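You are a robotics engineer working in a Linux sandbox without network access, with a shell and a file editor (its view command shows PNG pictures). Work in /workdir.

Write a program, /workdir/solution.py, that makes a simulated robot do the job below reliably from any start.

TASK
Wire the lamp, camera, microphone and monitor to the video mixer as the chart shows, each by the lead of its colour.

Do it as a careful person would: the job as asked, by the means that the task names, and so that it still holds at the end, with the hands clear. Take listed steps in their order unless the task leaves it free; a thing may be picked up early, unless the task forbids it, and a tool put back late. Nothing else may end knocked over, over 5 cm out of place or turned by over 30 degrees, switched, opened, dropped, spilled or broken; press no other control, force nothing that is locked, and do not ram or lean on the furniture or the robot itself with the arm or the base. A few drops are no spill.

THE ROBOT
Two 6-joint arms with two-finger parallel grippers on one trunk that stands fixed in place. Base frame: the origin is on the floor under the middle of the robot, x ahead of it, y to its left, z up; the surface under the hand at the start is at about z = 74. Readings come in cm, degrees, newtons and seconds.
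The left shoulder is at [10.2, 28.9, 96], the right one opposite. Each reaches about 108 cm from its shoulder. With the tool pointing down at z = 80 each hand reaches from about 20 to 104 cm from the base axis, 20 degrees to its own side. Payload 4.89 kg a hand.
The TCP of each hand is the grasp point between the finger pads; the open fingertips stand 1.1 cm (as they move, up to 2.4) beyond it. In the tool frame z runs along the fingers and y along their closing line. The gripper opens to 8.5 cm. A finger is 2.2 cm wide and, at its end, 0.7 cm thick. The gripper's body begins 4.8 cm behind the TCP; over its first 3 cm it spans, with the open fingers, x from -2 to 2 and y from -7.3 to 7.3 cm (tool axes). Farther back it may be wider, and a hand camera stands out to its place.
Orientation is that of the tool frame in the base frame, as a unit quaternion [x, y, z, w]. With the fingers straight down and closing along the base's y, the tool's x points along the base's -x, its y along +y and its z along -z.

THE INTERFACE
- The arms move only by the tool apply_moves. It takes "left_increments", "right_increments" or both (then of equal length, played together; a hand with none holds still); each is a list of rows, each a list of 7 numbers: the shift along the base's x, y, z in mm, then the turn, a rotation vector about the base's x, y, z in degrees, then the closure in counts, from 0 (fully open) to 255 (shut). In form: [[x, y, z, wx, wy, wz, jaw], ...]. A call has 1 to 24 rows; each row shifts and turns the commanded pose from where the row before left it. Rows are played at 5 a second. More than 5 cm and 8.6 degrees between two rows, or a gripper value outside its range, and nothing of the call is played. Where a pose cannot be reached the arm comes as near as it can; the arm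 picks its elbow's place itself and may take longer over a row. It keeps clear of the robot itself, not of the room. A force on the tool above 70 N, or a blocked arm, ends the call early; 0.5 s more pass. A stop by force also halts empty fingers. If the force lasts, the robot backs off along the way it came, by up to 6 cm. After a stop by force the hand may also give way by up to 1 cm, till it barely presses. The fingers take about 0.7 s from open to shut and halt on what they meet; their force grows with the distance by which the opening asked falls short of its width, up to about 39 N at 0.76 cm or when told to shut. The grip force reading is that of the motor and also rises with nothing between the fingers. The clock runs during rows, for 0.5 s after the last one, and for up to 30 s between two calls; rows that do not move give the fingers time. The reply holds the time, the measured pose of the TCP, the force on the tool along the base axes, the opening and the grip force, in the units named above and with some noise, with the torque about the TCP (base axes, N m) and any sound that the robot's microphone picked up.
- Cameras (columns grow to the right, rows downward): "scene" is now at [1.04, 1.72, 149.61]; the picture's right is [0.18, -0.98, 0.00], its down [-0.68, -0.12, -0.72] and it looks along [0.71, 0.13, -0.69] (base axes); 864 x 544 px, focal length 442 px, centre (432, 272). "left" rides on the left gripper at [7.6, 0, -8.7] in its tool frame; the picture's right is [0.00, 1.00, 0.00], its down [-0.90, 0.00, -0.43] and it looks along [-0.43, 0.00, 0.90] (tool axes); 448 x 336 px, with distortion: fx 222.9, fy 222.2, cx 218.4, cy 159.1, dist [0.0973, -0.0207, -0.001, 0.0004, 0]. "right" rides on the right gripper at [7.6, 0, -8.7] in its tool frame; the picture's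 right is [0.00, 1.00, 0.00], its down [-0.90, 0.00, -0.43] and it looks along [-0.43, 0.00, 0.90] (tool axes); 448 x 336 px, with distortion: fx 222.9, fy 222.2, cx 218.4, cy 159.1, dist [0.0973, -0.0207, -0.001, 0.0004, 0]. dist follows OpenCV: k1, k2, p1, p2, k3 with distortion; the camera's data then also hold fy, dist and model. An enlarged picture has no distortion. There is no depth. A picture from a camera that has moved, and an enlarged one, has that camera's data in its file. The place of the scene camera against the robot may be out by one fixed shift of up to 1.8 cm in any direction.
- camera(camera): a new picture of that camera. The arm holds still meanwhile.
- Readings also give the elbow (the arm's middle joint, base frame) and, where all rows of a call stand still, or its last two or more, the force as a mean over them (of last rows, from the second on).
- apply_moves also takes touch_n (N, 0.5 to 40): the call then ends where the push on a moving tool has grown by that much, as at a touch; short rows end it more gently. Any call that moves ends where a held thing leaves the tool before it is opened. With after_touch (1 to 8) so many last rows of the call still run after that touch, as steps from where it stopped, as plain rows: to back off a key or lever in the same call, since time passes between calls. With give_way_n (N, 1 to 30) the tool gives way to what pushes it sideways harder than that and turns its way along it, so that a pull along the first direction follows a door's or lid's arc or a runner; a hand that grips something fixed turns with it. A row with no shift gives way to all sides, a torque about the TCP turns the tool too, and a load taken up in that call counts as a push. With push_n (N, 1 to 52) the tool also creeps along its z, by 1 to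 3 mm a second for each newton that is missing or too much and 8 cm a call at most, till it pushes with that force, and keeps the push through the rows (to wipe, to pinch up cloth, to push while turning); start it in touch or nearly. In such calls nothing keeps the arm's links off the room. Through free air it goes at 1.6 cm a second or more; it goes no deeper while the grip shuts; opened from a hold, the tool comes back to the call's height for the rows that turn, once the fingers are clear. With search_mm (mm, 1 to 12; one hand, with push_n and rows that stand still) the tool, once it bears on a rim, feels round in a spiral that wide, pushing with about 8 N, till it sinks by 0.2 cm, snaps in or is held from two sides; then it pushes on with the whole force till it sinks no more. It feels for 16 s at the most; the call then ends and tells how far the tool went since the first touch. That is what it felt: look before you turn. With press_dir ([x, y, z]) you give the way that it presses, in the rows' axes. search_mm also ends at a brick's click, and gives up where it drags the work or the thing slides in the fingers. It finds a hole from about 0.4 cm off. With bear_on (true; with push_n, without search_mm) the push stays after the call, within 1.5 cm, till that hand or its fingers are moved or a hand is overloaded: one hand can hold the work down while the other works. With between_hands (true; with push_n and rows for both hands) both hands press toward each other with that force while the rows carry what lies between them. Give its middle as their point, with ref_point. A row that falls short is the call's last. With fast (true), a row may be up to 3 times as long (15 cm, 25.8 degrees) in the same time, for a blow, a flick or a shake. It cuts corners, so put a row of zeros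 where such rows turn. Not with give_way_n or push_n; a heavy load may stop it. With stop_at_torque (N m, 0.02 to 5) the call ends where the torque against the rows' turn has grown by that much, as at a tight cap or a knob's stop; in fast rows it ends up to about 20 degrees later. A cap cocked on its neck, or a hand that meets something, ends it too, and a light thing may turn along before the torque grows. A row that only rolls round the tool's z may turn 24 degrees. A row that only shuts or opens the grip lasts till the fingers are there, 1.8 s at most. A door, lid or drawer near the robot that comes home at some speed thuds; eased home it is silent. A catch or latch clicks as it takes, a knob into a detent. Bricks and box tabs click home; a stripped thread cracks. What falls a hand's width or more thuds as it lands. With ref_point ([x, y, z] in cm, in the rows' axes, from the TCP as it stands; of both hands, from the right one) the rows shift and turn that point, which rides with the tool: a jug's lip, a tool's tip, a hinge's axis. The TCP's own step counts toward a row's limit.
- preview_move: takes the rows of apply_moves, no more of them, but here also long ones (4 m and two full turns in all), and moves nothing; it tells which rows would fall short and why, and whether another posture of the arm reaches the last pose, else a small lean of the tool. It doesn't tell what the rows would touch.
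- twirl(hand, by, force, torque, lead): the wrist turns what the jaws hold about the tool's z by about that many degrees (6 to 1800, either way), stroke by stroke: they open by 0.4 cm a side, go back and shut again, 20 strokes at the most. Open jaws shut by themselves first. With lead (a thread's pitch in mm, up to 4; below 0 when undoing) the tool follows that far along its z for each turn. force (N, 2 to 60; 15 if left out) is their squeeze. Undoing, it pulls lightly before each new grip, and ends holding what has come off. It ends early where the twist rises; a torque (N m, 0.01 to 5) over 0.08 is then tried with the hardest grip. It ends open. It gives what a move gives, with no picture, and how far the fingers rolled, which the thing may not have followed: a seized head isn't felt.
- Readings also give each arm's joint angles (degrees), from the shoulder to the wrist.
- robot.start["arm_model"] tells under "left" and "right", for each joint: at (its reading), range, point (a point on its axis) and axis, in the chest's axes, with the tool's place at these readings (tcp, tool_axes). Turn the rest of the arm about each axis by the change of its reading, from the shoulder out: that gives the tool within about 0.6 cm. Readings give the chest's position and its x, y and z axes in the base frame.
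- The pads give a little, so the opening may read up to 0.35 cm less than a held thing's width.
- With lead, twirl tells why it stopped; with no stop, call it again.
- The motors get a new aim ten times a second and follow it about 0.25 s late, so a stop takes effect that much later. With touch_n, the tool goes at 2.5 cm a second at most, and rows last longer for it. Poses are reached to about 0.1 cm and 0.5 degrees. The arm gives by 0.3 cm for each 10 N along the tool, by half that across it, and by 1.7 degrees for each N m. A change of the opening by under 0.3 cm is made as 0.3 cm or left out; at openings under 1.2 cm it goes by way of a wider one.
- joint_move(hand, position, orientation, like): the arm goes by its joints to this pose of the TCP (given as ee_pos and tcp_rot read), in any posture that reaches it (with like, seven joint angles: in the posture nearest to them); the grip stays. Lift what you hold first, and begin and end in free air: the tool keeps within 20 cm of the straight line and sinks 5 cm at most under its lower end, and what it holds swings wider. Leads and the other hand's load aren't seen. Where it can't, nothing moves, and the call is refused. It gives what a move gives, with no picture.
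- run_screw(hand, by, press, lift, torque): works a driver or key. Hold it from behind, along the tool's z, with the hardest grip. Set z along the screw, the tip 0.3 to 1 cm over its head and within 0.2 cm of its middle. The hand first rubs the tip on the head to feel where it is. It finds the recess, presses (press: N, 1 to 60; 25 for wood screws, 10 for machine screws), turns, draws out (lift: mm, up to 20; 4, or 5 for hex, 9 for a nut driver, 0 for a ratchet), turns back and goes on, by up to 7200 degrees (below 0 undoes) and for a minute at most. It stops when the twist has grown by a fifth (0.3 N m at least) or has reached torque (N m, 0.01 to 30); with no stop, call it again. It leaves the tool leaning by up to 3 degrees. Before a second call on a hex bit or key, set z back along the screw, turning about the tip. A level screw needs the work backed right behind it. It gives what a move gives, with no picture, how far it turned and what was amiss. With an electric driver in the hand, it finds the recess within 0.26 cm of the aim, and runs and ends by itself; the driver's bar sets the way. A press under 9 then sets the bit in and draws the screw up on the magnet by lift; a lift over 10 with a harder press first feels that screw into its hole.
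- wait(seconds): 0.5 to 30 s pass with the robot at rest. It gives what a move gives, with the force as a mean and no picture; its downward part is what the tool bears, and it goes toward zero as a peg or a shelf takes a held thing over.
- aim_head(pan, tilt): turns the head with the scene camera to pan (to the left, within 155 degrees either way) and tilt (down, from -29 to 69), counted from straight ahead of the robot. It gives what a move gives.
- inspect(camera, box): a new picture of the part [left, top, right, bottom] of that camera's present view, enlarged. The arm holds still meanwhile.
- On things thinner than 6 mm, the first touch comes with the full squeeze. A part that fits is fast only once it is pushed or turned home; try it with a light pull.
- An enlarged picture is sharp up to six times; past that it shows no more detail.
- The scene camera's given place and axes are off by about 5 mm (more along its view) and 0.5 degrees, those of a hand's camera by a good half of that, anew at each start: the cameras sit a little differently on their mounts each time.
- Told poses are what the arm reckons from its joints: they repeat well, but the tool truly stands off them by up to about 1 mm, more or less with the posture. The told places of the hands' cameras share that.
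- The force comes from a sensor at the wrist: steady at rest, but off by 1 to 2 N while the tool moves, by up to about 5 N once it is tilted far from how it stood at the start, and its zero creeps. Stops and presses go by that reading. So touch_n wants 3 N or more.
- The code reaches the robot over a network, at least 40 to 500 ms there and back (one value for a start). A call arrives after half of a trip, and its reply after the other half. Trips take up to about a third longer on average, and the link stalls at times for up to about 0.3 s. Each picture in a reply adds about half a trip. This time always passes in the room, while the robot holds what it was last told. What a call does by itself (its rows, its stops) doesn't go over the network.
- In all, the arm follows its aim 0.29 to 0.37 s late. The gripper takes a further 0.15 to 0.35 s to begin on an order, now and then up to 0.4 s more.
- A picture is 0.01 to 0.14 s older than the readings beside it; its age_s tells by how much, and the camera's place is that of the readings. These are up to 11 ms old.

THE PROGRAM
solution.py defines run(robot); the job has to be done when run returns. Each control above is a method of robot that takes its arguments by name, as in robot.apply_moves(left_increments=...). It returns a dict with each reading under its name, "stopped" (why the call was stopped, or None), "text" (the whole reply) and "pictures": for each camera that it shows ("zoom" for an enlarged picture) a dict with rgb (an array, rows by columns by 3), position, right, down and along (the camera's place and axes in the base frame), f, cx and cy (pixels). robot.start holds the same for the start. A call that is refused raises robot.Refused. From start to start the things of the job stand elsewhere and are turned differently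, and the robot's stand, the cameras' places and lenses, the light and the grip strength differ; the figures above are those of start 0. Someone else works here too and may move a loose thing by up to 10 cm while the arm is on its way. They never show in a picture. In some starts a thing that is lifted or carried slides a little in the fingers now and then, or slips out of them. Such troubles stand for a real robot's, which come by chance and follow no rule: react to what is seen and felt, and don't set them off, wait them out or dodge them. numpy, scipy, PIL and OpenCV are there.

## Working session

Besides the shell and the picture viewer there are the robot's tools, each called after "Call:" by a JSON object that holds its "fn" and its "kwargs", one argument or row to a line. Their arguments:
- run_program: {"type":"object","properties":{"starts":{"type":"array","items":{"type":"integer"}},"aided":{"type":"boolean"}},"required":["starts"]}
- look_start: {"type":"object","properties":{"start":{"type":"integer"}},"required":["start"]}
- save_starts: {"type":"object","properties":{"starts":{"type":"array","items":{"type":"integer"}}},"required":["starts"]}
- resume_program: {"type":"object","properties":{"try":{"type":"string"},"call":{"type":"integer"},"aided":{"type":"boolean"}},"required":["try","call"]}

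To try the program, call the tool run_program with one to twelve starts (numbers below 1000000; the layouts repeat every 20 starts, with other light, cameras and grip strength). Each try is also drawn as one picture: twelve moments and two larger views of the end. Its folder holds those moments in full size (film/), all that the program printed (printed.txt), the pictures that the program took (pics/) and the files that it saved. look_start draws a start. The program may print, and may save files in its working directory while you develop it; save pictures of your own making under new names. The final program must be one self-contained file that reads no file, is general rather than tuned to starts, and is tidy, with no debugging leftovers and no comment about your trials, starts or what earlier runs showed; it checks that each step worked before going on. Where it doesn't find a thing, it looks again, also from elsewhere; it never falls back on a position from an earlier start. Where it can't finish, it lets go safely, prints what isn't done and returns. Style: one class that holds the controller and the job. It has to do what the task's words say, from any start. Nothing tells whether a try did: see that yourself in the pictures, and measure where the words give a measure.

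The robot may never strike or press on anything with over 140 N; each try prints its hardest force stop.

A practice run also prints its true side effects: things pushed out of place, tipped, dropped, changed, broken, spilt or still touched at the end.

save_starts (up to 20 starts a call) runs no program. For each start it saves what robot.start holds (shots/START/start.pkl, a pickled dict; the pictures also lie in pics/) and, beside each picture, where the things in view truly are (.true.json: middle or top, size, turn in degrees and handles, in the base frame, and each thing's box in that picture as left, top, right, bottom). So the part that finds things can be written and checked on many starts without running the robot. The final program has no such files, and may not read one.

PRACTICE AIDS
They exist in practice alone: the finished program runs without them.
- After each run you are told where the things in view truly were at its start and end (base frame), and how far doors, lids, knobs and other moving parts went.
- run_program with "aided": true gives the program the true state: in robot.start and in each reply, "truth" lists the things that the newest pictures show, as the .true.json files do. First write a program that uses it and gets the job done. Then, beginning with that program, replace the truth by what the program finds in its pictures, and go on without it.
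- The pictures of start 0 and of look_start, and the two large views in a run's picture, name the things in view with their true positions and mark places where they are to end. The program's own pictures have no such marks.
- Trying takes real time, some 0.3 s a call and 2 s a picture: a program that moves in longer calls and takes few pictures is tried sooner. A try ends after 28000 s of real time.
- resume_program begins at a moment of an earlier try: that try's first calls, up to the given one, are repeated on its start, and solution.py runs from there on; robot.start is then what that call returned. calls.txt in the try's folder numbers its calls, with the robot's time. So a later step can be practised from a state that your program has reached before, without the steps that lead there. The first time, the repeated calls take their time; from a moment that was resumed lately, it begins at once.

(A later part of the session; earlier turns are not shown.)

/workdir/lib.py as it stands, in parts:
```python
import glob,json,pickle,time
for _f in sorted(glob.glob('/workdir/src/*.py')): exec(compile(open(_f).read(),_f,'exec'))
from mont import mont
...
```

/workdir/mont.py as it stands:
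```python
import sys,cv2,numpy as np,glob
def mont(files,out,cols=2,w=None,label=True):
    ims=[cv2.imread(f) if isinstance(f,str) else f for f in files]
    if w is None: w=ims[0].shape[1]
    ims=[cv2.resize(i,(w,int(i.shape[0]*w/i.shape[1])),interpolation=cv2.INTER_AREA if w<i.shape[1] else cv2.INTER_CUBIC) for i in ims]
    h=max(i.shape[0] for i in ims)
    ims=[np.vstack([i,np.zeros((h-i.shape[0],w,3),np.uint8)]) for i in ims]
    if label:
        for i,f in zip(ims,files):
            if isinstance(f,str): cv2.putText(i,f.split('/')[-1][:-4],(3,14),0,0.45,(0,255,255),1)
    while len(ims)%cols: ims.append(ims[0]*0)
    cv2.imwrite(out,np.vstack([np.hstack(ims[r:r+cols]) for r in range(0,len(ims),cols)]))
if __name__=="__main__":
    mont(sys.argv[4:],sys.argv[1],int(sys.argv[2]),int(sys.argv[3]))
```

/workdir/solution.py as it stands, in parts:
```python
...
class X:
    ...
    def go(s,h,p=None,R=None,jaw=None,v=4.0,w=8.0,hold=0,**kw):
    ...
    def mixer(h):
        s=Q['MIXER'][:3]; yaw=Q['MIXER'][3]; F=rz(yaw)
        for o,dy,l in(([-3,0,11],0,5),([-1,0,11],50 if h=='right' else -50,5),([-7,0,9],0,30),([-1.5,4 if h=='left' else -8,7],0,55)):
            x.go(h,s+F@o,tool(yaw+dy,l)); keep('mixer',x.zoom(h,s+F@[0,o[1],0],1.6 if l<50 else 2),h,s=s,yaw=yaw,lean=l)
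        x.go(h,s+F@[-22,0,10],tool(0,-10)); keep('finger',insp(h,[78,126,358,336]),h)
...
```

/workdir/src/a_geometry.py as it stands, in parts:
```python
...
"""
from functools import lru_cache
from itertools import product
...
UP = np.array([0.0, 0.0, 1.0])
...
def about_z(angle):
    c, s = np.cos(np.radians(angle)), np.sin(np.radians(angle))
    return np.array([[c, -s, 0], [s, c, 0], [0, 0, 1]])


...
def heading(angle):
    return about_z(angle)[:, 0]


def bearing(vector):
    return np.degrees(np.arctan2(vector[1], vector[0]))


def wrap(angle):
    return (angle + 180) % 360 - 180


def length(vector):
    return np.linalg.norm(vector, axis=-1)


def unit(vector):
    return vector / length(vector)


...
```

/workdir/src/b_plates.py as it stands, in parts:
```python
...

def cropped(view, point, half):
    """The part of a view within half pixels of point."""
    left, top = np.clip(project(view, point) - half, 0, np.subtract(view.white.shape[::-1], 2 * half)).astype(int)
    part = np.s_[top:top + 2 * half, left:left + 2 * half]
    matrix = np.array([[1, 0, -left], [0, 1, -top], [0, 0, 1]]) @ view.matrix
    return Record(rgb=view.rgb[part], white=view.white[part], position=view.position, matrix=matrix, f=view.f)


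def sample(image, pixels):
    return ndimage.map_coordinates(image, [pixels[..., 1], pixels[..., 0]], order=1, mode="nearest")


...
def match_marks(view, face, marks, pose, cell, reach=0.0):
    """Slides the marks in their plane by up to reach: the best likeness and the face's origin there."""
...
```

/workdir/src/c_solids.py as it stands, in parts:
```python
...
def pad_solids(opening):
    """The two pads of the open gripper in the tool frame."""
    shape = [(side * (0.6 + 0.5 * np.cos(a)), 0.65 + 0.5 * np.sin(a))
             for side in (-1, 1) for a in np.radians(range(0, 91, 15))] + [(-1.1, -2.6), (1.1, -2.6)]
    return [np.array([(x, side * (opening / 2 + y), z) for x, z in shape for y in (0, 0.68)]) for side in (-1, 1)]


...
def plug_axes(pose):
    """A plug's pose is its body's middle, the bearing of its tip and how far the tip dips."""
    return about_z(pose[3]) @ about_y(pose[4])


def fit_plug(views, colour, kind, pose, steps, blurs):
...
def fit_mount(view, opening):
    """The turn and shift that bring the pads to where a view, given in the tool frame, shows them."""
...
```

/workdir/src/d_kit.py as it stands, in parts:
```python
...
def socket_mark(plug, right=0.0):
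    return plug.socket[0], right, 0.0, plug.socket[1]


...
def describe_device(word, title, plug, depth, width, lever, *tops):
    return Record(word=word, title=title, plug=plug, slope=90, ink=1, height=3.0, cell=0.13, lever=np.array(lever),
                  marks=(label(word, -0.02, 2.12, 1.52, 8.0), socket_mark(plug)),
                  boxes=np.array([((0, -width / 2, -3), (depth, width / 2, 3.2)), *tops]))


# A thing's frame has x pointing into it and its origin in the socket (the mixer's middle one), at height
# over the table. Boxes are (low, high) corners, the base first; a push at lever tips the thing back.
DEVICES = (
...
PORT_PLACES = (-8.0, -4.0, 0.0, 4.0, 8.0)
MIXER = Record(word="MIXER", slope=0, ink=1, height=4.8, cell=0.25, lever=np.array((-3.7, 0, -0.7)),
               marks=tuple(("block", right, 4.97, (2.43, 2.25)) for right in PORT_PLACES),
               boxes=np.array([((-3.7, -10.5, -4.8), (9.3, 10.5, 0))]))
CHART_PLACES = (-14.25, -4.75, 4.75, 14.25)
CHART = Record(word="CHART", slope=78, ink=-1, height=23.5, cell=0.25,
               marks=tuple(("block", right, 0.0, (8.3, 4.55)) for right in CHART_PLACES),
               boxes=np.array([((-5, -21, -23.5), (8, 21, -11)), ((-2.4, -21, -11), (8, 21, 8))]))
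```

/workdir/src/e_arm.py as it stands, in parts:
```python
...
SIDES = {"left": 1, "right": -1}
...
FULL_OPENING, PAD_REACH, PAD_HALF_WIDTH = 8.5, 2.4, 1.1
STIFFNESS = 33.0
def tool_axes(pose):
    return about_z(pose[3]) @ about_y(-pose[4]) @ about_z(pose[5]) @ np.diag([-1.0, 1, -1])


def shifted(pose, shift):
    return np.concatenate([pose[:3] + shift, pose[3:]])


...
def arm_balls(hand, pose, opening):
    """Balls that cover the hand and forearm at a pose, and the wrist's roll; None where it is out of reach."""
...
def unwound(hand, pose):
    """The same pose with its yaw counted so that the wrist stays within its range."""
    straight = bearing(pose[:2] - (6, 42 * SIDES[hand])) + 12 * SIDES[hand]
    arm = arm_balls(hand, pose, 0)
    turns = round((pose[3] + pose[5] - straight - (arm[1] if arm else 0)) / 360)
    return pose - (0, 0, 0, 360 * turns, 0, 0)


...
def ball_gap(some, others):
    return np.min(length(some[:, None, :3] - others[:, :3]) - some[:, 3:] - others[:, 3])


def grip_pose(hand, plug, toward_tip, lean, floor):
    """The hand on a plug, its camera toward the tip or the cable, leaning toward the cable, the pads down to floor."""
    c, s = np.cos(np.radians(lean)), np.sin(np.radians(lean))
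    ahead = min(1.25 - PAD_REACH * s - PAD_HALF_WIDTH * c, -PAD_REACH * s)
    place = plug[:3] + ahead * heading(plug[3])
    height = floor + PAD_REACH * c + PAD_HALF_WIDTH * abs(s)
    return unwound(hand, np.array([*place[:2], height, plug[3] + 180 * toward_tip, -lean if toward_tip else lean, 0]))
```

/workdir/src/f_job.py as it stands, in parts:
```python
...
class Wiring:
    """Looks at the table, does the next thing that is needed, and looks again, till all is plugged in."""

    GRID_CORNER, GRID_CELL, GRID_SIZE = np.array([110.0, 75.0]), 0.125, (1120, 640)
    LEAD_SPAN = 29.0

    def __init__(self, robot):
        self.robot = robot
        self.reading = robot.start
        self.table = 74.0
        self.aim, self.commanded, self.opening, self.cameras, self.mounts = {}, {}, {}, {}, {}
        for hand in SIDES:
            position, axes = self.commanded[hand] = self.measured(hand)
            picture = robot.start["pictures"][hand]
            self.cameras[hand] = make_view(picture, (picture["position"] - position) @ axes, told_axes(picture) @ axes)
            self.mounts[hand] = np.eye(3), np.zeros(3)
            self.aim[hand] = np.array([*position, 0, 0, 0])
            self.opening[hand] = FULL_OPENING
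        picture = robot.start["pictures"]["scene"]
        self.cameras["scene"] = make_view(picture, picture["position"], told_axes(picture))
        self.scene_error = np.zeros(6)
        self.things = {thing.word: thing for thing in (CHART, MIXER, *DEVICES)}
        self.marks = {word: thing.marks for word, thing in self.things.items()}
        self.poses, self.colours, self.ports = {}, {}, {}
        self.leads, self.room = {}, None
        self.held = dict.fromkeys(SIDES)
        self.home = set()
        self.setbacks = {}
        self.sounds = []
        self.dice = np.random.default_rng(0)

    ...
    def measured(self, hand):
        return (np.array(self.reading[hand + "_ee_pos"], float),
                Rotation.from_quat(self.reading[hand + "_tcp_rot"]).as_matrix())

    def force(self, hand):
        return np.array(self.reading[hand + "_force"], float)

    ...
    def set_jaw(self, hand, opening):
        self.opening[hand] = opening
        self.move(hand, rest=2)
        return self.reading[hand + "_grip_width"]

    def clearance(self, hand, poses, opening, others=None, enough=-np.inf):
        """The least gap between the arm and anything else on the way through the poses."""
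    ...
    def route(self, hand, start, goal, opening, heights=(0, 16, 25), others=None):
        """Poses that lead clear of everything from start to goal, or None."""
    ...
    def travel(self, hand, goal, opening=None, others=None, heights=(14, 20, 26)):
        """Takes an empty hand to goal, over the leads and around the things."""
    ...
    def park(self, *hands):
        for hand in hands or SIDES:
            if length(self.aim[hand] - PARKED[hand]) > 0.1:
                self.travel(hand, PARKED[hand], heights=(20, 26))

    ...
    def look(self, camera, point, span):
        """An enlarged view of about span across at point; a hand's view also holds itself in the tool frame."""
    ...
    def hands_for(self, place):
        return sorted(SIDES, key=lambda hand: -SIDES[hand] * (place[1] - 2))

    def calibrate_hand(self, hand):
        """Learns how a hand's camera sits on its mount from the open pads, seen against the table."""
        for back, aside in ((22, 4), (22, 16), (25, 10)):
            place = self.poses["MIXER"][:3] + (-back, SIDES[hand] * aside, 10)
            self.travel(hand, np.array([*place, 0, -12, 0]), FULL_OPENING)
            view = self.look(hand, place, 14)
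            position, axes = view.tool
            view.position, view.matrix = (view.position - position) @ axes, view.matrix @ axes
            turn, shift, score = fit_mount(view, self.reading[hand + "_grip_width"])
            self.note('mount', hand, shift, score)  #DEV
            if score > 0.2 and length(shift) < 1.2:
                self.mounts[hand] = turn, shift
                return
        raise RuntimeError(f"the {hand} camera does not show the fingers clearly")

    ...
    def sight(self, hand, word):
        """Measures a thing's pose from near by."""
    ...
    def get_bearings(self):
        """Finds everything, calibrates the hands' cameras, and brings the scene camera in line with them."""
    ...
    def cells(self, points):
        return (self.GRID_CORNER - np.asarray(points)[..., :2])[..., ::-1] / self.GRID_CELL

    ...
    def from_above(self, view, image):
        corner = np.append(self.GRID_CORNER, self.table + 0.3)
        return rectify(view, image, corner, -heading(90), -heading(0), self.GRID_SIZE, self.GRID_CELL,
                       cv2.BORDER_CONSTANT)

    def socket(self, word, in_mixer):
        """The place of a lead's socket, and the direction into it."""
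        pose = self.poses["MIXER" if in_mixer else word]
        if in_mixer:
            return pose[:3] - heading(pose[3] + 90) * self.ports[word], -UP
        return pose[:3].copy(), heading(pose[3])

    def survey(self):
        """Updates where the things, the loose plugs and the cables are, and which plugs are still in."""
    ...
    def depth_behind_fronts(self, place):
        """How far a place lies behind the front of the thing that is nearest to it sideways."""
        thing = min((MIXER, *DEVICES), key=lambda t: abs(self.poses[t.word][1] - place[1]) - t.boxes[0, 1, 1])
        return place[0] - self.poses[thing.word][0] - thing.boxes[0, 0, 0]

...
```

```bash
cd /workdir; python - <<'E'
s=open('src/d_kit.py').read()
s=s.replace('''cell=0.13, lever=np.array(lever),
''','''cell=0.13,
                  tipping=np.array([lever, (0.5, 0, 0), (1.5, 0, 0.6)]),
''')
s=s.replace('''cell=0.25, lever=np.array((-3.7, 0, -0.7)),
''','''cell=0.25,
               tipping=np.array([(8.6, 0, 0), (0.1, 0, -1.1), (0.6, 0, -0.1)]),
''')
s=s.replace('''# over the table. Boxes are (low, high) corners, the base first; a push at lever tips the thing back.''','''# over the table. Boxes are (low, high) corners, the base first. Tipping gives the place, the press and the
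# stroke with which a fingertip rocks the thing onto its rear feet.''')
open('src/d_kit.py','w').write(s)

s=open('src/e_arm.py').read()
i=s.index('def grip_pose')
s=s[:i]+'''def grip_pose(grip, plug, table):
    """The hand on a plug: its camera toward the tip or the cable, its body leaning toward the cable."""
    c, s = np.cos(np.radians(grip.lean)), np.sin(np.radians(grip.lean))
    ahead = min(1.25 - PAD_REACH * s - PAD_HALF_WIDTH * c, -PAD_REACH * s)
    place = plug[:3] + ahead * heading(plug[3])
    height = table + grip.floor + PAD_REACH * c + PAD_HALF_WIDTH * abs(s)
    yaw, lean = (plug[3] + 180, -grip.lean) if grip.toward_tip else (plug[3], grip.lean)
    pose = unwound(grip.hand, np.array([*place[:2], height, yaw, lean, 0]))
    arm = arm_balls(grip.hand, pose, 0)
    if arm:
        pose[3] -= 1.1 * (arm[1] - np.clip(arm[1], -171, 171))
    return pose


def fingertip(pose, direction):
    """From the TCP, the part of the shut fingers that lies farthest in a direction."""
    points = (pad_solids(0)[0][:-4] * (1, 0, 1) + (0, 0, PAD_REACH - 1.15)) @ tool_axes(pose).T
    return points[np.argmax(points @ direction)]

'''
open('src/e_arm.py','w').write(s)

s=open('src/b_plates.py').read()
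s=s.replace('''def cropped(''','''def reframed(view, origin, axes):
    """A view as given in another frame."""
    return Record(rgb=view.rgb, position=(view.position - origin) @ axes, matrix=view.matrix @ axes)


def cropped(''')
open('src/b_plates.py','w').write(s)

s=open('src/f_job.py').read()
s=s.replace('''            position, axes = view.tool
            view.position, view.matrix = (view.position - position) @ axes, view.matrix @ axes
            turn, shift, score = fit_mount(view, self.reading[hand + "_grip_width"])''','''            turn, shift, score = fit_mount(reframed(view, *view.tool), self.reading[hand + "_grip_width"])''')
s=s.replace("self.setbacks = {}","self.setbacks = Counter()")
open('src/f_job.py','w').write(s)
s=open('src/a_geometry.py').read()
s=s.replace("from functools","from collections import Counter\nfrom functools")
open('src/a_geometry.py','w').write(s)
E
cat > src/g_act.py <<'E'

    # ------------------------------------------------------------ taking up and putting down plugs

    def cable_at(self, cables, plug, along, aside):
        """The area of cable in a patch beside a plug, on both its sides."""
        offsets = np.array([(a, side * b, 0) for a in np.arange(*along, 0.2) for b in np.arange(*aside, 0.2)
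                            for side in (-1, 1)])
        return 0.04 * np.sum(sample(cables, self.cells(plug[:3] + offsets @ about_z(plug[3]).T)) > 0.4)

    def crowded(self, word, plug):
        """Whether a cable lies on a plug or where the fingers would come down."""
        lead, half = self.leads[word], self.things[word].plug.width / 2
        return (self.cable_at(lead.others, plug, (-1.5, 1.6), (0.1, half + 1.3))
                + self.cable_at(lead.map, plug, (-1.5, 1.6), (half + 0.6, half + 1.3))) > 0.2

    def grip_gap(self, grip, plug):
        pose = grip_pose(grip, plug, self.table)
        return self.clearance(grip.hand, [pose, shifted(pose, 5 * UP)], 3, enough=0)

    def pick(self, word, plug, grip):
        """Grips a plug and notes how it sits in the hand."""
        hand, kind, colour = grip.hand, self.things[word].plug, self.colours[word]
        self.travel(hand, shifted(grip_pose(grip, plug, self.table), 5 * UP), kind.width + 1.4)
        seen, score = fit_plug([self.look(hand, plug[:3], 10)], colour, kind, plug, (0.3, 0.3, 0, 8, 0), (10, 4, 1.5))
        self.note('pick', word, grip, seen, seen - plug, score)  #DEV
        if score < 0.3 or abs(seen[3] - plug[3]) > 25:
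            raise RuntimeError(f"the {colour} plug is not where it was seen")
        pose = grip_pose(grip, seen, self.table)
        if abs(pose[3] - self.aim[hand][3]) > 90:
            pose[3] = self.aim[hand][3]
        self.held[hand] = hold = Record(word=word, taken_at=pose)
        self.move(hand, shifted(pose, 2.5 * UP), pose, pace=1.0, rest=1)
        width = self.set_jaw(hand, 0)
        if abs(width - kind.width) > 0.15:
            raise RuntimeError(f"the fingers closed to {width} cm on the {colour} plug")
        view = self.look(hand, seen[:3], 7)
        position, axes = view.tool
        seen[:3] -= axes[:, 1] * ((seen[:3] - position) @ axes[:, 1])
        seen[3] = bearing(axes[:, 1]) + (90 if grip.toward_tip else -90)
        lying, score = fit_plug([view], colour, kind, seen, [[*0.1 * heading(seen[3]), 0, 0]], (5, 2))
        hold.place, hold.axes = (lying[:3] - position) @ axes, axes.T @ plug_axes(lying)
        hold.seen, hold.score = self.fit_held(hold, view, np.zeros(5))
        self.note('held', width, lying - seen, score, hold.place, hold.seen, hold.score, self.force(hand))  #DEV

    def fit_held(self, hold, view, start):
        """How a held plug appears to lie, in the frame that it had when it was gripped."""
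        view = reframed(reframed(view, *view.tool), hold.place, hold.axes)
        return fit_plug([view], self.colours[hold.word], self.things[hold.word].plug, start,
                        (0.15, 0.05, 0.15, 0, 4), (8, 4, 2))

    def held_plug(self, hand):
        """The middle and the direction of the held plug in the tool frame, allowing for any slide."""
        hold, pose = self.held[hand], self.aim[hand]
        if abs(self.reading[hand + "_grip_width"] - self.things[hold.word].plug.width) > 0.2:
            raise RuntimeError("the plug has slipped out of the fingers")
        view = self.look(hand, pose[:3] + tool_axes(pose) @ hold.place, 7)
        seen, score = self.fit_held(hold, view, hold.seen)
        slide = seen - hold.seen
        self.note('slide', slide, score)  #DEV
        if length(slide[:3]) < 0.15 and abs(slide[4]) < 4:
            slide[:] = 0
        return hold.place + hold.axes @ (slide[:3] * (1, 0, 1)), hold.axes @ plug_axes(slide)[:, 0]

    def carry(self, hand, goal, height):
        """Lifts the held plug and takes it to goal."""
        start = shifted(self.aim[hand], UP * max(0, self.table + height - self.aim[hand][2]))
        way = self.route(hand, start, goal, 2, (0, 10, 14))
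        if way is None:
            raise RuntimeError(f"no clear way for the {hand} hand with the plug")
        self.move(hand, start, *way, pace=2.0, rest=1)

    def put_down(self, hand, pose):
        """Lowers the held plug to the table at pose and lets it go."""
        self.move(hand, shifted(pose, UP), pace=1.5)
        self.move(hand, shifted(pose, 0.05 * UP), pace=0.3, touch_n=6)
        self.let_go(hand, UP)

    def let_go(self, hand, away):
        self.set_jaw(hand, self.things[self.held[hand].word].plug.width + 1.2)
        self.held[hand] = None
        self.move(hand, shifted(self.aim[hand], 5 * away), pace=1.0)

    # ------------------------------------------------------------ plugging in

    def mouth_pose(self, word, in_mixer, middle, direction):
        """The hand's pose that has a plug, given in the tool frame, with its tip at the socket's mouth."""
        yaw = self.poses["MIXER" if in_mixer else word][3]
        lean = wrap(-90 * in_mixer - np.degrees(np.arctan2(-direction[2], -direction[0])))
        pose = np.array([*self.socket(word, in_mixer)[0], yaw, lean, 0])
        return shifted(pose, -tool_axes(pose) @ (middle + direction * (BODY_LENGTH / 2 + self.things[word].plug.tip)))

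    def plugging_grips(self, word, in_mixer, plug):
        """The grips with which a plug can be both taken up and put into its socket."""
        place, inward = self.socket(word, in_mixer)
        for hand in self.hands_for((place + plug[:3]) / 2):
            for lean in (34, 40, 28) if in_mixer else (20, 12, 4):
                grip = Record(hand=hand, toward_tip=in_mixer, lean=lean, floor=0.15)
                pose = grip_pose(grip, plug, self.table)
                axes = tool_axes(pose)
                mouth = self.mouth_pose(word, in_mixer, (plug[:3] - pose[:3]) @ axes, heading(plug[3]) @ axes)
                if self.grip_gap(grip, plug) > 0.9 and self.clearance(hand, [shifted(mouth, inward)], 2) > 0:
                    yield grip
                    break

    def find_socket(self, hand, word, in_mixer):
        """From the hand that holds the plug before it: by how much a socket is off its expected place."""
        name = "MIXER" if in_mixer else word
        pose = np.append(self.socket(word, in_mixer)[0], self.poses[name][3])
        view = self.look(hand, pose[:3], 7)
        marks = (socket_mark(self.things[word].plug),)
        likeness, place = match_marks(view, self.things[name], marks, pose, 0.04, 1.0)
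        ray, shift = unit(place - view.position), place - pose[:3]
        self.note('socket', word, in_mixer, shift, likeness)  #DEV
        if likeness < 0.45:
            raise RuntimeError(f"the socket of the {name} is not where it was seen")
        return shift - ray * (shift @ ray)

    def push_in(self, hand, mouth, inward, tip):
        """Pushes the plug from mouth till it snaps home, feeling around if it meets the rim."""
        across = tool_axes(mouth)[:, 1]
        for a, b in ((0, 0), (0, 1), (0, -1), (1, 0), (-1, 0), (0, 2), (0, -2), (1, 1), (-1, 1), (1, -1), (-1, -1)):
            start = shifted(mouth, 0.17 * (a * across + b * np.cross(inward, across)))
            self.move(hand, shifted(start, -0.4 * inward), pace=0.8, rest=2)
            free, self.sounds = self.force(hand), []
            trace = []  #DEV
            for depth in np.arange(0.3, tip + 1.2, 0.2):
                self.move(hand, shifted(start, depth * inward), pace=0.3)
                push = (free - self.force(hand)) @ inward
                sunk = (self.measured(hand)[0] - start[:3]) @ inward
                trace.append(f'{sunk:.2f}:{push:.0f}')  #DEV
                if any("snap" in sound for sound in self.sounds):
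                    self.note('snap', a, b, *trace, self.force(hand) - free)  #DEV
                    self.move(hand, shifted(self.aim[hand], -inward * max(0, push - 2) / STIFFNESS))
                    return
                if push > (8 if sunk < 0.35 else 28):
                    break
            self.note('miss', a, b, *trace, self.force(hand) - free)  #DEV
            self.move(hand, shifted(start, -0.4 * inward), pace=0.8)
            if sunk > tip + 0.4:
                break
        raise RuntimeError("the plug did not go in")

    def connect(self, word, in_mixer, plug, grip):
        """Takes a loose plug to its socket in the device or the mixer."""
        hand = grip.hand
        self.sight(hand, "MIXER" if in_mixer else word)
        self.pick(word, plug, grip)
        hold, inward = self.held[hand], self.socket(word, in_mixer)[1]
        mouth = self.mouth_pose(word, in_mixer, hold.place, hold.axes[:, 0])
        self.carry(hand, shifted(mouth, -2.2 * inward), 6)
        mouth = self.mouth_pose(word, in_mixer, *self.held_plug(hand))
        mouth = shifted(mouth, self.find_socket(hand, word, in_mixer))
        self.push_in(hand, mouth, inward, self.things[word].plug.tip)
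        self.home.add((word, in_mixer))
        self.let_go(hand, -tool_axes(mouth)[:, 2])

    def plan_connection(self, word, in_mixer):
        """The best way to plug in one end of a lead as it lies, or None."""
        lead, place, options = self.leads[word], self.socket(word, in_mixer)[0], []
        for plug, other in zip(lead.plugs, lead.plugs[::-1]):
            if self.crowded(word, plug):
                continue
            for rank, grip in enumerate(self.plugging_grips(word, in_mixer, plug)):
                loops = grip_pose(grip, plug, self.table)[3] * (other[1] - plug[1]) > 0
                cost = 0.5 * rank + loops + 0.06 * length(plug[:3] - place) + self.whim(word)
                options.append((cost, plug, grip))
        if options:
            return partial(self.connect, word, in_mixer, *min(options, key=lambda option: option[0])[1:])
        return None

    def whim(self, word):
        """A random cost that grows with a lead's setbacks, so that a failed choice is not made for ever."""
        return self.dice.uniform(0, self.setbacks[word])

    # ------------------------------------------------------------ laying a plug ready

    def dragging_grips(self, word, plug, leans):
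        """The grips with which a plug can be pulled over the table."""
        floor = 0.55 if self.crowded(word, plug) else 0.2
        for toward_tip, lean, hand in product((True, False), leans, self.hands_for(plug)):
            grip = Record(hand=hand, toward_tip=toward_tip, lean=lean, floor=floor)
            if self.grip_gap(grip, plug) > 0.6:
                yield grip

    def plan_shift(self, word, in_mixer):
        """The best way to drag a plug to where it can be taken up for its socket, or None."""
        lead, options = self.leads[word], []
        clear = ndimage.distance_transform_edt(lead.others < 0.4) * self.GRID_CELL
        anchors = [self.socket(word, end)[0] for end in (False, True) if (word, end) in self.home]
        for plug in lead.plugs:
            penalty = 3 * self.crowded(word, plug) + self.whim(word)
            for distance, direction in product((4, 7, 10, 14, 18, 23), range(80, 281, 20)):
                spot = np.array([*(plug[:3] + distance * heading(direction)), direction, 0])
                cell = self.cells(spot[None])
                room, gap = sample(self.room, cell)[0], sample(clear, cell)[0]
                if room > 3 and all(length(spot[:3] - anchor) < self.LEAD_SPAN for anchor in anchors):
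                    cost = (0.05 * distance + abs(direction - 180) / 60 + abs(wrap(direction - plug[3])) / 120
                            - min(gap, 4.5) - 0.4 * min(room, 6) + 0.25 * max(self.depth_behind_fronts(spot), -18))
                    options.append((cost + penalty + 0.3 * self.whim(word), plug, spot))
        grips = {id(plug): list(self.dragging_grips(word, plug, (0, -20, 20, -35, 35))) for plug in lead.plugs}
        for _, plug, spot in sorted(options, key=lambda option: option[0]):
            if grips[id(plug)] and any(self.plugging_grips(word, in_mixer, shifted(spot, (1.5, 0, 0)))):
                for grip in grips[id(plug)]:
                    way = [shifted(grip_pose(grip, end, self.table), UP) for end in (plug, spot)]
                    if abs(way[0][3] - way[1][3]) < 200 and self.clearance(grip.hand, way, 2) > 0.6:
                        return partial(self.shift, word, plug, grip, way[1])
        return None

    def shift(self, word, plug, grip, goal):
        self.pick(word, plug, grip)
        self.move(grip.hand, shifted(self.aim[grip.hand], 0.5 * UP), goal, pace=1.5)
        self.put_down(grip.hand, shifted(goal, -UP))

    # ------------------------------------------------------------ freeing a pinned lead

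    def tipping_poses(self, name, turn, lean):
        """The hand's way to rock a thing back: clear of it, about to touch, pressing, and at the stroke's end."""
        axes = about_z(self.poses[name][3])
        place, press, stroke = self.things[name].tipping @ axes.T
        pose = np.array([*(self.poses[name][:3] + place), self.poses[name][3] + turn, lean, 0])
        pose = shifted(pose, -fingertip(pose, press))
        return [shifted(pose, shift) for shift in (-3 * unit(press), -0.6 * unit(press), press, press + stroke)]

    def plan_freeing(self, word):
        """The best way for one hand to pull a lead out while the other rocks what stands on it, or None."""
        lead, options = self.leads[word], []
        for plug in lead.plugs:
            names = sorted(lead.pinned_by, key=lambda name: abs(self.poses[name][1] - plug[1])
                           - self.things[name].boxes[0, 1, 1])
            for grip in self.dragging_grips(word, plug, (-20, -35, 0, 30)):
                helper = next(hand for hand in SIDES if hand != grip.hand)
                pose = grip_pose(grip, plug, self.table)
                goal = grip_pose(grip, np.array([plug[0] - 18, *plug[1:3], 180, 0]), self.table)
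                if abs(goal[3] - pose[3]) > 150 or self.clearance(grip.hand, [pose, goal], 2) < 0.5:
                    continue
                balls, stances, gaps = arm_balls(grip.hand, pose, 2)[0], [], []
                for name in names:
                    gap, stance = max((min(2.0, self.tipping_gap(helper, name, stance, balls)) - 0.01 * abs(stance[0])
                                       - 0.01 * abs(stance[1] - 25), stance)
                                      for stance in product((0, -20, 20, -40, 40), (25, 12, 38)))
                    stances.append((name, *stance))
                    gaps.append(gap)
                if min(gaps) > 0:
                    cost = (2 * self.crowded(word, plug) + (not grip.toward_tip) + 0.01 * abs(grip.lean + 20) - min(gaps)
                            - 0.05 * self.depth_behind_fronts(plug) + self.whim(word))
                    options.append((cost, plug, grip, helper, stances))
        if options:
            return partial(self.free, word, *min(options, key=lambda option: option[0])[1:])
        return None

    def tipping_gap(self, hand, name, stance, others):
        """How far the arm that rocks a thing stays from the other arm; negative if it cannot stand so."""
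        poses = self.tipping_poses(name, *stance)
        if self.clearance(hand, poses[:2], 0) < 0.3 or arm_balls(hand, poses[-1], 0) is None:
            return -1.0
        return ball_gap(arm_balls(hand, poses[0], 0)[0], others) - 2

    def free(self, word, plug, grip, helper, stances):
        """Draws a lead out from under the things on it, rocking each back in turn."""
        hand = grip.hand
        for name, *_ in stances:
            self.sight(helper, name)
        self.park(helper)
        self.pick(word, plug, grip)
        self.move(hand, shifted(self.aim[hand], 0.4 * UP))
        for count, (name, *stance) in enumerate(stances):
            clear, near, pressing, tipped = self.tipping_poses(name, *stance)
            self.travel(helper, clear, 0)
            self.move(helper, near, pace=1.0)
            self.move(helper, pressing, pace=0.3)
            self.note('pressing', name, self.force(helper))  #DEV
            self.move(helper, tipped, pace=0.3)
            self.note('tipped', name, self.force(helper))  #DEV
            self.look('scene', self.poses[name][:3], 50)  #DEV
            spot = np.array([plug[0] - 16 - 8 * count + 4 * (len(stances) - 1), *plug[1:3], 180, 0])
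            try:
                came = self.move(hand, shifted(grip_pose(grip, spot, self.table), 0.4 * UP), pace=1.0, touch_n=9)
                self.note('pulled', came, self.force(hand), self.aim[hand])  #DEV
                self.look('scene', self.poses[name][:3], 50)  #DEV
                self.move(hand, shifted(self.aim[hand], (0.5 if came else 2, 0, 0)))
            finally:
                self.move(helper, pressing, near, pace=0.3)
                self.move(helper, clear)
        self.put_down(hand, shifted(self.aim[hand], -0.4 * UP))

    # ------------------------------------------------------------ the whole job

    def next_step(self):
        """Frees pinned leads first, then plugs in the devices, then the mixer: the word and the action."""
        by_span = sorted(self.colours, key=lambda word: length(self.socket(word, False)[0] - self.socket(word, True)[0]))
        for word in by_span:
            action = self.leads[word].pinned_by and self.plan_freeing(word)
            if action:
                return word, action
        groups = [(False, by_span), (True, by_span[:1:-1]), (True, by_span[1::-1])]
        for (in_mixer, words), plan in product(groups, (self.plan_connection, self.plan_shift)):
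            for word in words:
                if (word, in_mixer) not in self.home and self.setbacks[word] < self.PATIENCE:
                    action = plan(word, in_mixer)
                    if action:
                        return word, action
        return None, None

    def recover(self):
        """Lays down whatever the hands hold."""
        for hand, hold in self.held.items():
            if hold is None:
                continue
            try:
                if self.reading[hand + "_grip_width"] > 0.2 and length(self.aim[hand] - hold.taken_at) > 0.1:
                    self.carry(hand, shifted(hold.taken_at, 3 * UP), 0)
                    self.put_down(hand, hold.taken_at)
            finally:
                if self.held[hand]:
                    self.let_go(hand, UP)

    def work(self):
        self.get_bearings()
        for _ in range(self.MOST_STEPS):
            self.checkpoint()  #DEV
            self.survey()
            word, action = self.next_step()
            if action is None:
                return
            self.note('STEP', action.func.__name__, *action.args)  #DEV
            try:
                action()
            except RuntimeError as trouble:
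                print(f"{word} lead: {trouble}")
                self.note('TROUBLE', trouble)  #DEV
                self.setbacks[word] += 1
                self.recover()

    def run(self):
        try:
            self.work()
        except (RuntimeError, self.robot.Refused) as trouble:
            print(f"Stopped: {trouble}")
        missing = [f"{device.word} lead at the {'mixer' if in_mixer else 'device'}"
                   for device in DEVICES for in_mixer in (False, True) if (device.word, in_mixer) not in self.home]
        print("Not plugged in: " + ", ".join(missing) if missing else "All four leads are plugged in.")


def run(robot):
    Wiring(robot).run()
E
sed -i 's/from functools import lru_cache/from functools import lru_cache, partial/' src/a_geometry.py
sed -i 's/    LEAD_SPAN = 29.0/    LEAD_SPAN, PATIENCE, MOST_STEPS = 29.0, 4, 24/' src/f_job.py
cat > dev.py <<'E'


import pickle, traceback, time, os
np.set_printoptions(precision=2, suppress=True, linewidth=250)
class Proxy:
    def __init__(s, r, n): s.r, s.n, s.start, s.Refused, s.pics = r, n, r.start, r.Refused, 0
    def __getattr__(s, k):
        def f(**a):
            s.n += 1
            if k in ('inspect', 'camera'): s.pics += 1
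            return getattr(s.r, k)(**a)
        return f
def fmt(a):
    if isinstance(a, (float, np.floating)): return f'{a:.2f}'
    if isinstance(a, Record): return '<' + ' '.join(fmt(v) for v in vars(a).values()) + '>'
    if isinstance(a, (list, tuple)): return '(' + ', '.join(map(fmt, a)) + ')'
    if isinstance(a, np.ndarray): return '[' + ' '.join(f'{v:.2f}'.rstrip('0').rstrip('.') for v in a.ravel()) + ']'
    return str(a)
class Dev(Wiring):
    def note(s, *a):
        with open('log.txt', 'a') as f: print(s.robot.n, f"t{s.reading['time_s']:.0f}", *map(fmt, a), file=f)
    def move(s, hand, *p, **o):
        k = len(s.sounds)
        try: return super().move(hand, *p, **o)
        finally:
            for x in s.sounds[k:]:
                if 'snap' not in x: s.note('SOUND', hand, x, s.aim[hand])
    def dump(w, views):
        im = np.max([w.from_above(v, v.rgb) for v in views], axis=0); im[w.room == 0] *= .7
        im = np.ascontiguousarray(np.clip(im, 0, 255).astype(np.uint8)[..., ::-1])
        for l in w.leads.values():
            for p in l.plugs: cv2.arrowedLine(im, tuple(w.cells(p).astype(int)), tuple(w.cells(p[:3] + heading(p[3]) * 5).astype(int)), (0, 0, 0), 2, tipLength=.3)
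            for q in (l.vanishing if l.pinned_by else ()): cv2.circle(im, tuple(w.cells(q).astype(int)), 12, (255, 0, 255), 2)
        c, r = w.cells(w.poses['MIXER']).astype(int)
        im = im[max(0, r - 120):r + 330, max(0, c - 430):c + 400].copy()
        cv2.putText(im, str(w.robot.n), (5, 30), 0, 1, (255, 255, 255), 2); cv2.imwrite(f'sv_{w.robot.n:04d}.jpg', im)
    def checkpoint(s):
        if STOP and s.robot.n > STOP: raise RuntimeError('dev stop')
        d = {k: v for k, v in vars(s).items() if k not in ('robot', 'things', 'leads', 'room')}
        d['reading'] = {k: v for k, v in s.reading.items() if k != 'pictures'}
        d['cameras'] = {k: Record(**{**vars(v), 'rgb': None, 'white': np.zeros(v.white.shape, bool)}) for k, v in s.cameras.items()}
        pickle.dump(d, open(f'state_{s.robot.n:04d}.pkl', 'wb'))
def run(robot):
    if STATE:
        w = Dev.__new__(Dev); vars(w).update(pickle.loads(__import__('zlib').decompress(STATE))); w.robot = Proxy(robot, CALL)
        w.things = {t.word: t for t in (CHART, MIXER, *DEVICES)}; w.get_bearings = lambda: 0; w.leads = {}; w.room = None
    else: w = Dev(Proxy(robot, 0))
    try: w.run()
    except Exception: print(traceback.format_exc()[-900:])
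E
cat > build.py <<'E'
"""build.py [final] | [stop=N] [state=path]"""
import sys,glob,zlib
src='\n'.join(open(f).read() for f in sorted(glob.glob('/workdir/src/*.py'))).replace('\n\n\n    # ---','\n\n    # ---')
a=dict(x.split('=') for x in sys.argv[1:] if '=' in x)
if 'final' in sys.argv: out=''.join(l for l in src.splitlines(True) if not l.rstrip().endswith('#DEV'))
else:
    st=zlib.compress(open(a['state'],'rb').read()) if 'state' in a else None
    out=src+f"\nSTOP={a.get('stop',0)}\nCALL={int(a['state'][-8:-4]) if st else 0}\nSTATE={st!r}\n"+open('/workdir/dev.py').read()+(open(a['extra']).read() if 'extra' in a else '')
open('/workdir/solution.py','w').write(out); compile(out,'s','exec')
E
python build.py stop=170; cat runs/014_start200/calls.txt 2>/dev/null | head -5 | cut -c1-150; ls runs | tail -3
```

```text
014_start208
014_start211
014_start214
```

Call:
{"fn": "run_program", "kwargs": {
  "starts": [210]
}}

```text
start 210: the program ran to its end; ended at 340 s after 194 calls; force stops 0; side effects: none; picture: runs/015_start210/film.png
truly, at the start (base frame, cm): red lead middle [70.4, 47.1, 74.3]; red plug middle [58.1, 46.4, 74.6], turned -52.0 degrees; red plug middle [66.6, 35.4, 74.6], turned -52.0 degrees; blue lead middle [70.8, 8.4, 74.3]; blue plug middle [65.3, 19.5, 74.6], turned -119.0 degrees; blue plug middle [58.5, 7.2, 74.6], turned -119.0 degrees; yellow lead middle [68.8, -0.3, 74.4]; yellow plug middle [62.6, -11.3, 74.6], turned -63.0 degrees; yellow plug middle [56.3, 1.2, 74.6], turned -63.0 degrees; green lead middle [70.6, -22.3, 74.3]; green plug middle [64.2, -32.8, 74.6], turned -66.0 degrees; green plug middle [58.5, -20.0, 74.6], turned -66.0 degrees; field monitor middle [81.5, -24.0, 83.0], turned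 -90.0 degrees; desk microphone middle [81.5, -12.0, 84.0], turned -90.0 degrees; video camera middle [80.1, 24.0, 82.0], turned -90.0 degrees; video mixer middle [82.6, 5.4, 76.4], turned -85.0 degrees
truly, at the end (base frame, cm): red lead middle [67.6, 47.9, 74.9]; red plug middle [57.6, 46.7, 74.6], turned -22.0 degrees; red plug middle [77.1, 36.8, 77.0], turned 106.0 degrees; blue lead middle [66.4, 20.6, 75.1]; blue plug middle [54.1, 19.5, 74.6], turned -74.0 degrees; blue plug middle [72.5, 24.0, 77.0], turned 90.0 degrees; yellow lead middle [69.4, 3.6, 75.4]; yellow plug middle [74.7, -12.0, 77.0], turned 90.0 degrees; yellow plug middle [60.5, 18.3, 74.7], turned -111.0 degrees; green lead middle [70.9, -20.6, 74.9]; green plug middle [74.4, -24.0, 77.0], turned 89.0 degrees; green plug middle [58.5, -20.0, 74.6], turned -66.0 degrees; video lamp middle [83.9, 38.7, 84.2], turned -74.0 degrees; video camera middle [80.1, 24.0, 82.0], turned -90.0 degrees; red tape gun middle [72.4, 60.4, 76.9], turned 10.0 degrees; video mixer middle [82.6, 5.4, 76.4], turned -85.0 degrees
truly, parts that move: brown carton right bottom flap turns from 90 (shut) to 0 (open) degrees: -0 at the start, -0 to -0 on the way, -0 at the end
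Stopped: dev stop
Not plugged in: LAMP lead at the mixer, CAMERA lead at the mixer, MIC lead at the mixer, MONITOR lead at the mixer
```

```bash
cd /workdir; grep -v " lead \|weak" runs/015_start210/log.txt | cut -c1-220; sed -n '1,3p;$p' runs/015_start210/calls.txt | cut -c1-120; python mont.py my/a.png 3 620 runs/015_start210/sv_*.jpg
```

```text
3 t6 search CHART [99.24 -1.8 97.5 -10.59] 0.84
3 t6 words CHART [0 1 2 3] [0.78 0.92 0.88 0.92]
6 t6 search MIXER [79.11 5.75 78.8 5.36] 0.99
6 t6 search MONITOR [75.25 -23.48 77 0.2] 0.83
6 t6 search CAMERA [73.39 24.62 77 0.09] 0.84
6 t6 search MIC [75.18 -11.43 77 1.16] 0.78
6 t6 search LAMP [77.87 37.82 77 16.79] 0.81
8 t20 mount left [0.18 -0.25 -0.28] 0.35
10 t23 words MIXER [0 1 3 4] [0.95 0.94 0.95 0.95]
10 t23 mixer [79.83 5.17 78.84 5.26] 0.85
12 t26 sight CAMERA [74.02 23.98 77.04 -0.03] [0.63 -0.65 0 -0.13] 0.88
14 t28 sight LAMP [78.53 37.12 77.04 16.13] [0.65 -0.7 0 -0.66] 0.89
17 t37 mount right [0.29 -0.24 -0.17] 0.37
19 t40 sight MIC [75.74 -12.05 77.04 0.81] [0.56 -0.62 0 -0.35] 0.89
21 t42 sight MONITOR [75.84 -24.07 77.04 0.06] [0.59 -0.59 0 -0.14] 0.84
22 t46 scene [0.54 -0.29 -0.18 0.09 0.12 0.16] [0.39 0.39 0.45 -0.02 0.08 -0.05 -0.08 -0.09 -0.11 -0.25 -0.21 -0.22 -0 -0.2 -0.1 0.45 -0.24 -0.15 0.18 0.24 0.31]
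24 t46 STEP free CAMERA [65.16 19.54 74.64 150.89 0] <left True -20 0.20> right ((MIXER, 0, 25))
26 t57 sight MIXER [79.81 5.11 78.84 5.37] [-0.02 -0.06 0 0.11] 0.79
29 t67 pick CAMERA <left True -20 0.20> [65.3 19.54 74.64 150.88 0] [0.14 -0 0 -0.01 0] 0.55
32 t71 held 2.13 [-0.02 0.01 0 0 0] 0.34 [0.03 -0 2.45] [-0.22 -0.01 -0.16 0 0.3] 0.43 [-0.8 0.6 0]
36 t81 pressing MIXER [-7.4 -3 19]
37 t83 tipped MIXER [-10.7 -2.4 20.2]
39 t90 pulled True [0.1 -0.2 -1] [48.34 19.54 77.27 0 20 0]
51 t110 STEP connect MIC False [62.63 -11.2 74.64 206.98 0] <right False 20 0.15>
53 t119 sight MIC [75.78 -12.07 77.04 0.27] [0.04 -0.02 0 -0.54] 0.88
56 t127 pick MIC <right False 20 0.15> [63.05 -11.15 74.64 206.86 0] [0.42 0.05 0 -0.13 0] 0.41
59 t131 held 1.19 [0.1 0.05 0 0 0] 0.26 [0.05 -0 2.18] [0.92 -0.01 -0.62 0 -4.14] 0.43 [0 0.2 0.8]
61 t137 slide [0.08 -0.01 -0.04 0 -1.02] 0.45
62 t137 socket MIC False [-0 0.04 -0.04] 0.69
71 t148 snap 0 0 0.10:2 0.25:3 0.38:6 0.67:4 0.78:8 0.84:11 0.91:14 1.32:9 [-8.7 -1.4 3]
77 t157 STEP connect CAMERA False [56.7 6.78 74.64 175.4 0] <left False 20 0.15>
79 t166 sight CAMERA [74.05 23.98 77.04 -0.18] [0.03 0.01 0 -0.15] 0.89
82 t174 pick CAMERA <left False 20 0.15> [56.86 6.63 74.64 175.19 0] [0.16 -0.15 0 -0.21 0] 0.47
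85 t178 held 2.13 [-0.01 0 0 0 0] 0.26 [0.12 -0 2.33] [0.25 0.01 -0.21 0 -0.13] 0.42 [1.2 0.7 1.2]
88 t186 slide [-0.02 0.01 0.01 0 -0.73] 0.45
89 t186 socket CAMERA False [0 0 -0.04] 0.86
94 t192 miss 0 0 -0.00:0 0.16:2 0.23:5 0.35:9 [-8.9 -1.5 1.7]
100 t199 miss 0 1 0.02:1 0.12:2 0.29:5 0.34:9 [-8.6 -1.2 -1.1]
106 t207 miss 0 -1 0.04:0 0.15:4 0.25:6 0.30:10 [-10.1 -0.6 5.7]
111 t213 miss 1 0 -0.01:0 0.08:3 0.10:10 [-9.7 1.8 2]
117 t220 miss -1 0 0.03:1 0.13:2 0.28:5 0.33:8 [-8.1 1.8 1.5]
122 t226 miss 0 2 -0.03:0 0.08:3 0.10:10 [-9.7 -0.6 1.5]
127 t232 miss 0 -2 -0.04:1 0.08:3 0.09:9 [-9 -1.1 1.9]
133 t239 miss 1 1 -0.08:0 0.08:2 0.10:7 0.11:14 [-13.8 1.6 1.9]
142 t249 snap -1 1 -0.07:0 0.07:2 0.22:3 0.32:7 0.47:9 0.58:13 0.92:7 [-7.1 0.7 -3.2]
148 t259 STEP connect MONITOR False [63.9 -32.89 74.64 203.9 0] <right False 20 0.15>
150 t266 sight MONITOR [75.84 -24.05 77.04 -0.1] [0.01 0.02 0 -0.16] 0.83
153 t273 pick MONITOR <right False 20 0.15> [64.36 -32.8 74.64 204.01 0] [0.46 0.09 0 0.11 0] 0.41
156 t278 held 2.06 [0.01 0 0 0 0] 0.23 [-0.06 -0 2.33] [0.38 -0.01 -0.35 0 -1] 0.44 [0.2 -0.2 2.1]
158 t284 slide [-0.06 0.01 0.05 0 -0.36] 0.43
159 t284 socket MONITOR False [0 0.04 -0.04] 0.81
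166 t292 snap 0 0 -0.01:-0 0.18:2 0.28:7 0.45:8 0.58:9 0.89:6 [-6.5 -0.7 2.4]
172 t301 STEP connect LAMP False [66.58 35.45 74.64 217.2 0] <left False 20 0.15>
174 t307 sight LAMP [78.48 37.1 77.04 16.11] [-0.04 -0.02 0 -0.02] 0.89
177 t314 pick LAMP <left False 20 0.15> [66.79 35.39 74.64 217.63 0] [0.21 -0.07 0 0.43 0] 0.44
180 t319 held 1.19 [0.05 0.04 0 0 0] 0.27 [0.18 -0 2.35] [0.84 0.01 -0.58 0 -4.56] 0.43 [0.2 2 1.9]
183 t326 slide [-0.06 -0 0.05 0 0.53] 0.45
184 t326 socket LAMP False [0 0 0.04] 0.66
191 t335 snap 0 0 0.07:2 0.23:3 0.30:7 0.46:9 0.55:12 0.91:7 [-6 -2.8 -0.9]
1 3.0 s apply_moves
2 6.4 s apply_moves
3 6.6 s inspect
194 339.7 s apply_moves
```

View /workdir/my/a.png

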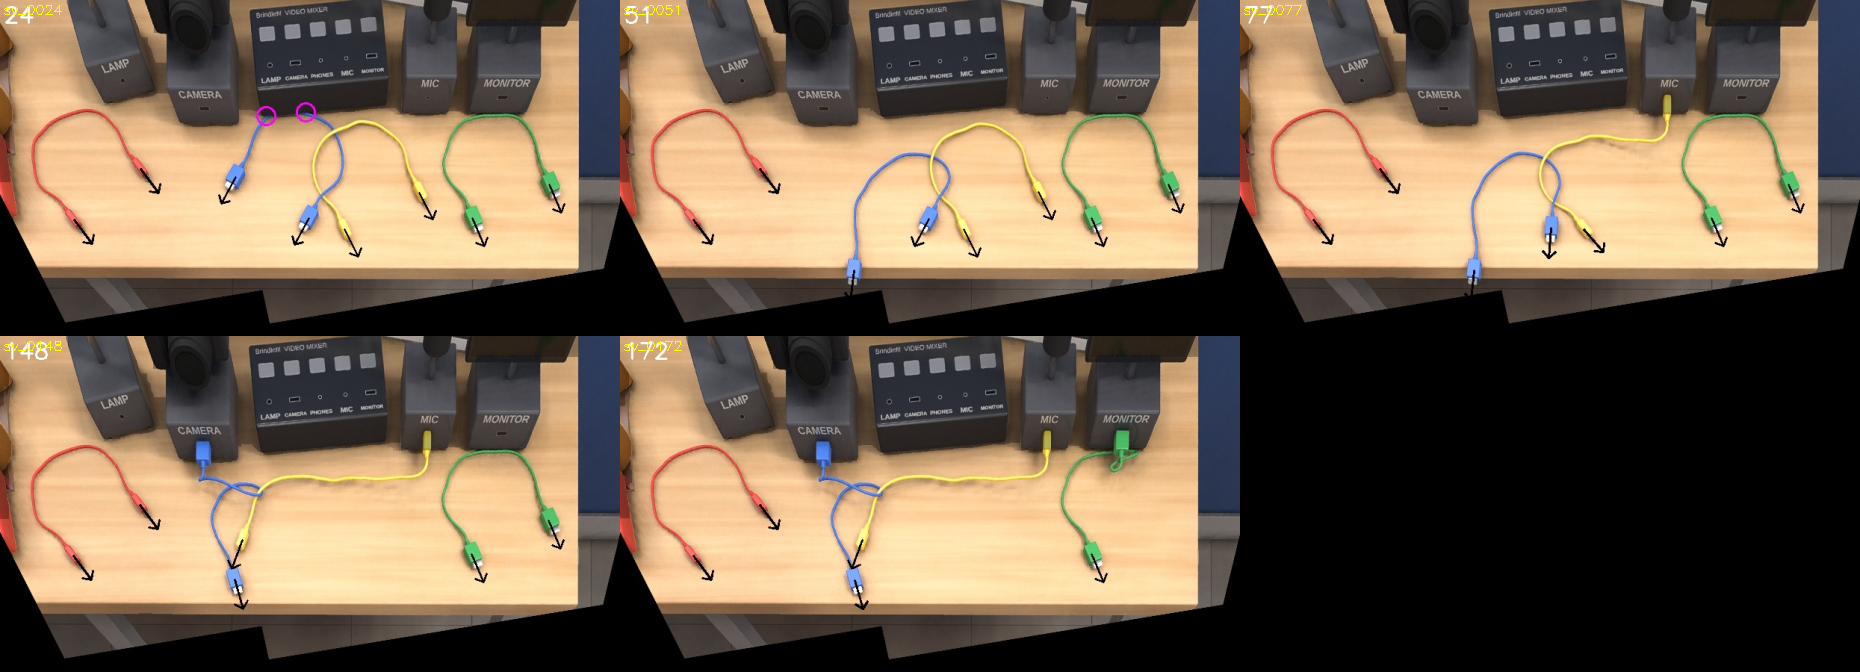

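```bash
cd /workdir; python - <<'E'
s=open('src/g_act.py').read()
s=s.replace('''            free, self.sounds = self.force(hand), []
''','''            free, self.sounds, sunk = self.force(hand), [], -0.4
''')
s=s.replace('''                sunk = (self.measured(hand)[0] - start[:3]) @ inward
''','''                before, sunk = sunk, (self.measured(hand)[0] - start[:3]) @ inward
''')
s=s.replace("if push > (8 if sunk < 0.35 else 28):","if push > (9 if sunk < 0.3 and sunk - before < 0.04 else 13 if sunk < 0.3 else 28):")
open('src/g_act.py','w').write(s)
s=open('dev.py').read()
l="        if STOP and s.robot.n > STOP: raise RuntimeError('dev stop')\n"
s=s.replace(l,'').replace("def run(robot):",l+"def run(robot):")
open('dev.py','w').write(s)
E
ls runs/015_start210/state*; python build.py state=runs/015_start210/state_0169.pkl stop=330
```

```text
runs/015_start210/state_0022.pkl
runs/015_start210/state_0047.pkl
runs/015_start210/state_0074.pkl
runs/015_start210/state_0145.pkl
runs/015_start210/state_0169.pkl
```

Call:
{"fn": "resume_program", "kwargs": {
  "try": "015_start210",
  "call": 169
}}

```text
start 210: the program ran to its end; ended at 297 s after 0 calls; force stops 0; side effects: none; picture: runs/016_start210/film.png
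truly, at the start (base frame, cm): red lead middle [70.4, 47.1, 74.3]; red plug middle [58.1, 46.4, 74.6], turned -52.0 degrees; red plug middle [66.6, 35.4, 74.6], turned -52.0 degrees; blue lead middle [70.8, 8.4, 74.3]; blue plug middle [65.3, 19.5, 74.6], turned -119.0 degrees; blue plug middle [58.5, 7.2, 74.6], turned -119.0 degrees; yellow lead middle [68.8, -0.3, 74.4]; yellow plug middle [62.6, -11.3, 74.6], turned -63.0 degrees; yellow plug middle [56.3, 1.2, 74.6], turned -63.0 degrees; green lead middle [70.6, -22.3, 74.3]; green plug middle [64.2, -32.8, 74.6], turned -66.0 degrees; green plug middle [58.5, -20.0, 74.6], turned -66.0 degrees; field monitor middle [81.5, -24.0, 83.0], turned -90.0 degrees; desk microphone middle [81.5, -12.0, 84.0], turned -90.0 degrees; video camera middle [80.1, 24.0, 82.0], turned -90.0 degrees; video mixer middle [82.6, 5.4, 76.4], turned -85.0 degrees
truly, at the end (base frame, cm): red lead middle [70.4, 47.1, 74.3]; red plug middle [58.1, 46.4, 74.6], turned -52.0 degrees; red plug middle [66.6, 35.4, 74.6], turned -52.0 degrees; blue lead middle [66.4, 20.6, 75.1]; blue plug middle [54.1, 19.5, 74.6], turned -74.0 degrees; blue plug middle [72.5, 24.0, 77.0], turned 90.0 degrees; yellow lead middle [69.4, 3.6, 75.4]; yellow plug middle [74.7, -12.0, 77.0], turned 90.0 degrees; yellow plug middle [60.5, 18.3, 74.7], turned -111.0 degrees; green lead middle [70.9, -20.6, 74.9]; green plug middle [74.4, -24.0, 77.0], turned 89.0 degrees; green plug middle [58.5, -20.0, 74.6], turned -66.0 degrees; field monitor middle [81.6, -24.0, 83.0], turned -90.0 degrees; desk microphone middle [81.5, -12.0, 84.0], turned -90.0 degrees; video mixer middle [82.6, 5.4, 76.4], turned -85.0 degrees; wiring chart middle [105.2, -2.3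, 87.3], turned -100.0 degrees
truly, parts that move: brown carton right bottom flap turns from 90 (shut) to 0 (open) degrees: -0 at the start, -0 to -0 on the way, -0 at the end
Traceback (most recent call last):
  File "solution.py", line 1325, in run
    try: w.run()
         ~~~~~^^
  File "solution.py", line 1264, in run
    self.work()
    ~~~~~~~~~^^
  File "solution.py", line 1248, in work
    self.checkpoint()  #DEV
    ~~~~~~~~~~~~~~~^^
  File "solution.py", line 1318, in checkpoint
    pickle.dump(d, open(f'state_{s.robot.n:04d}.pkl', 'wb'))
    ~~~~~~~~~~~^^^^^^^^^^^^^^^^^^^^^^^^^^^^^^^^^^^^^^^^^^^^^
AttributeError: Can't get local object 'run.<locals>.<lambda>'
```

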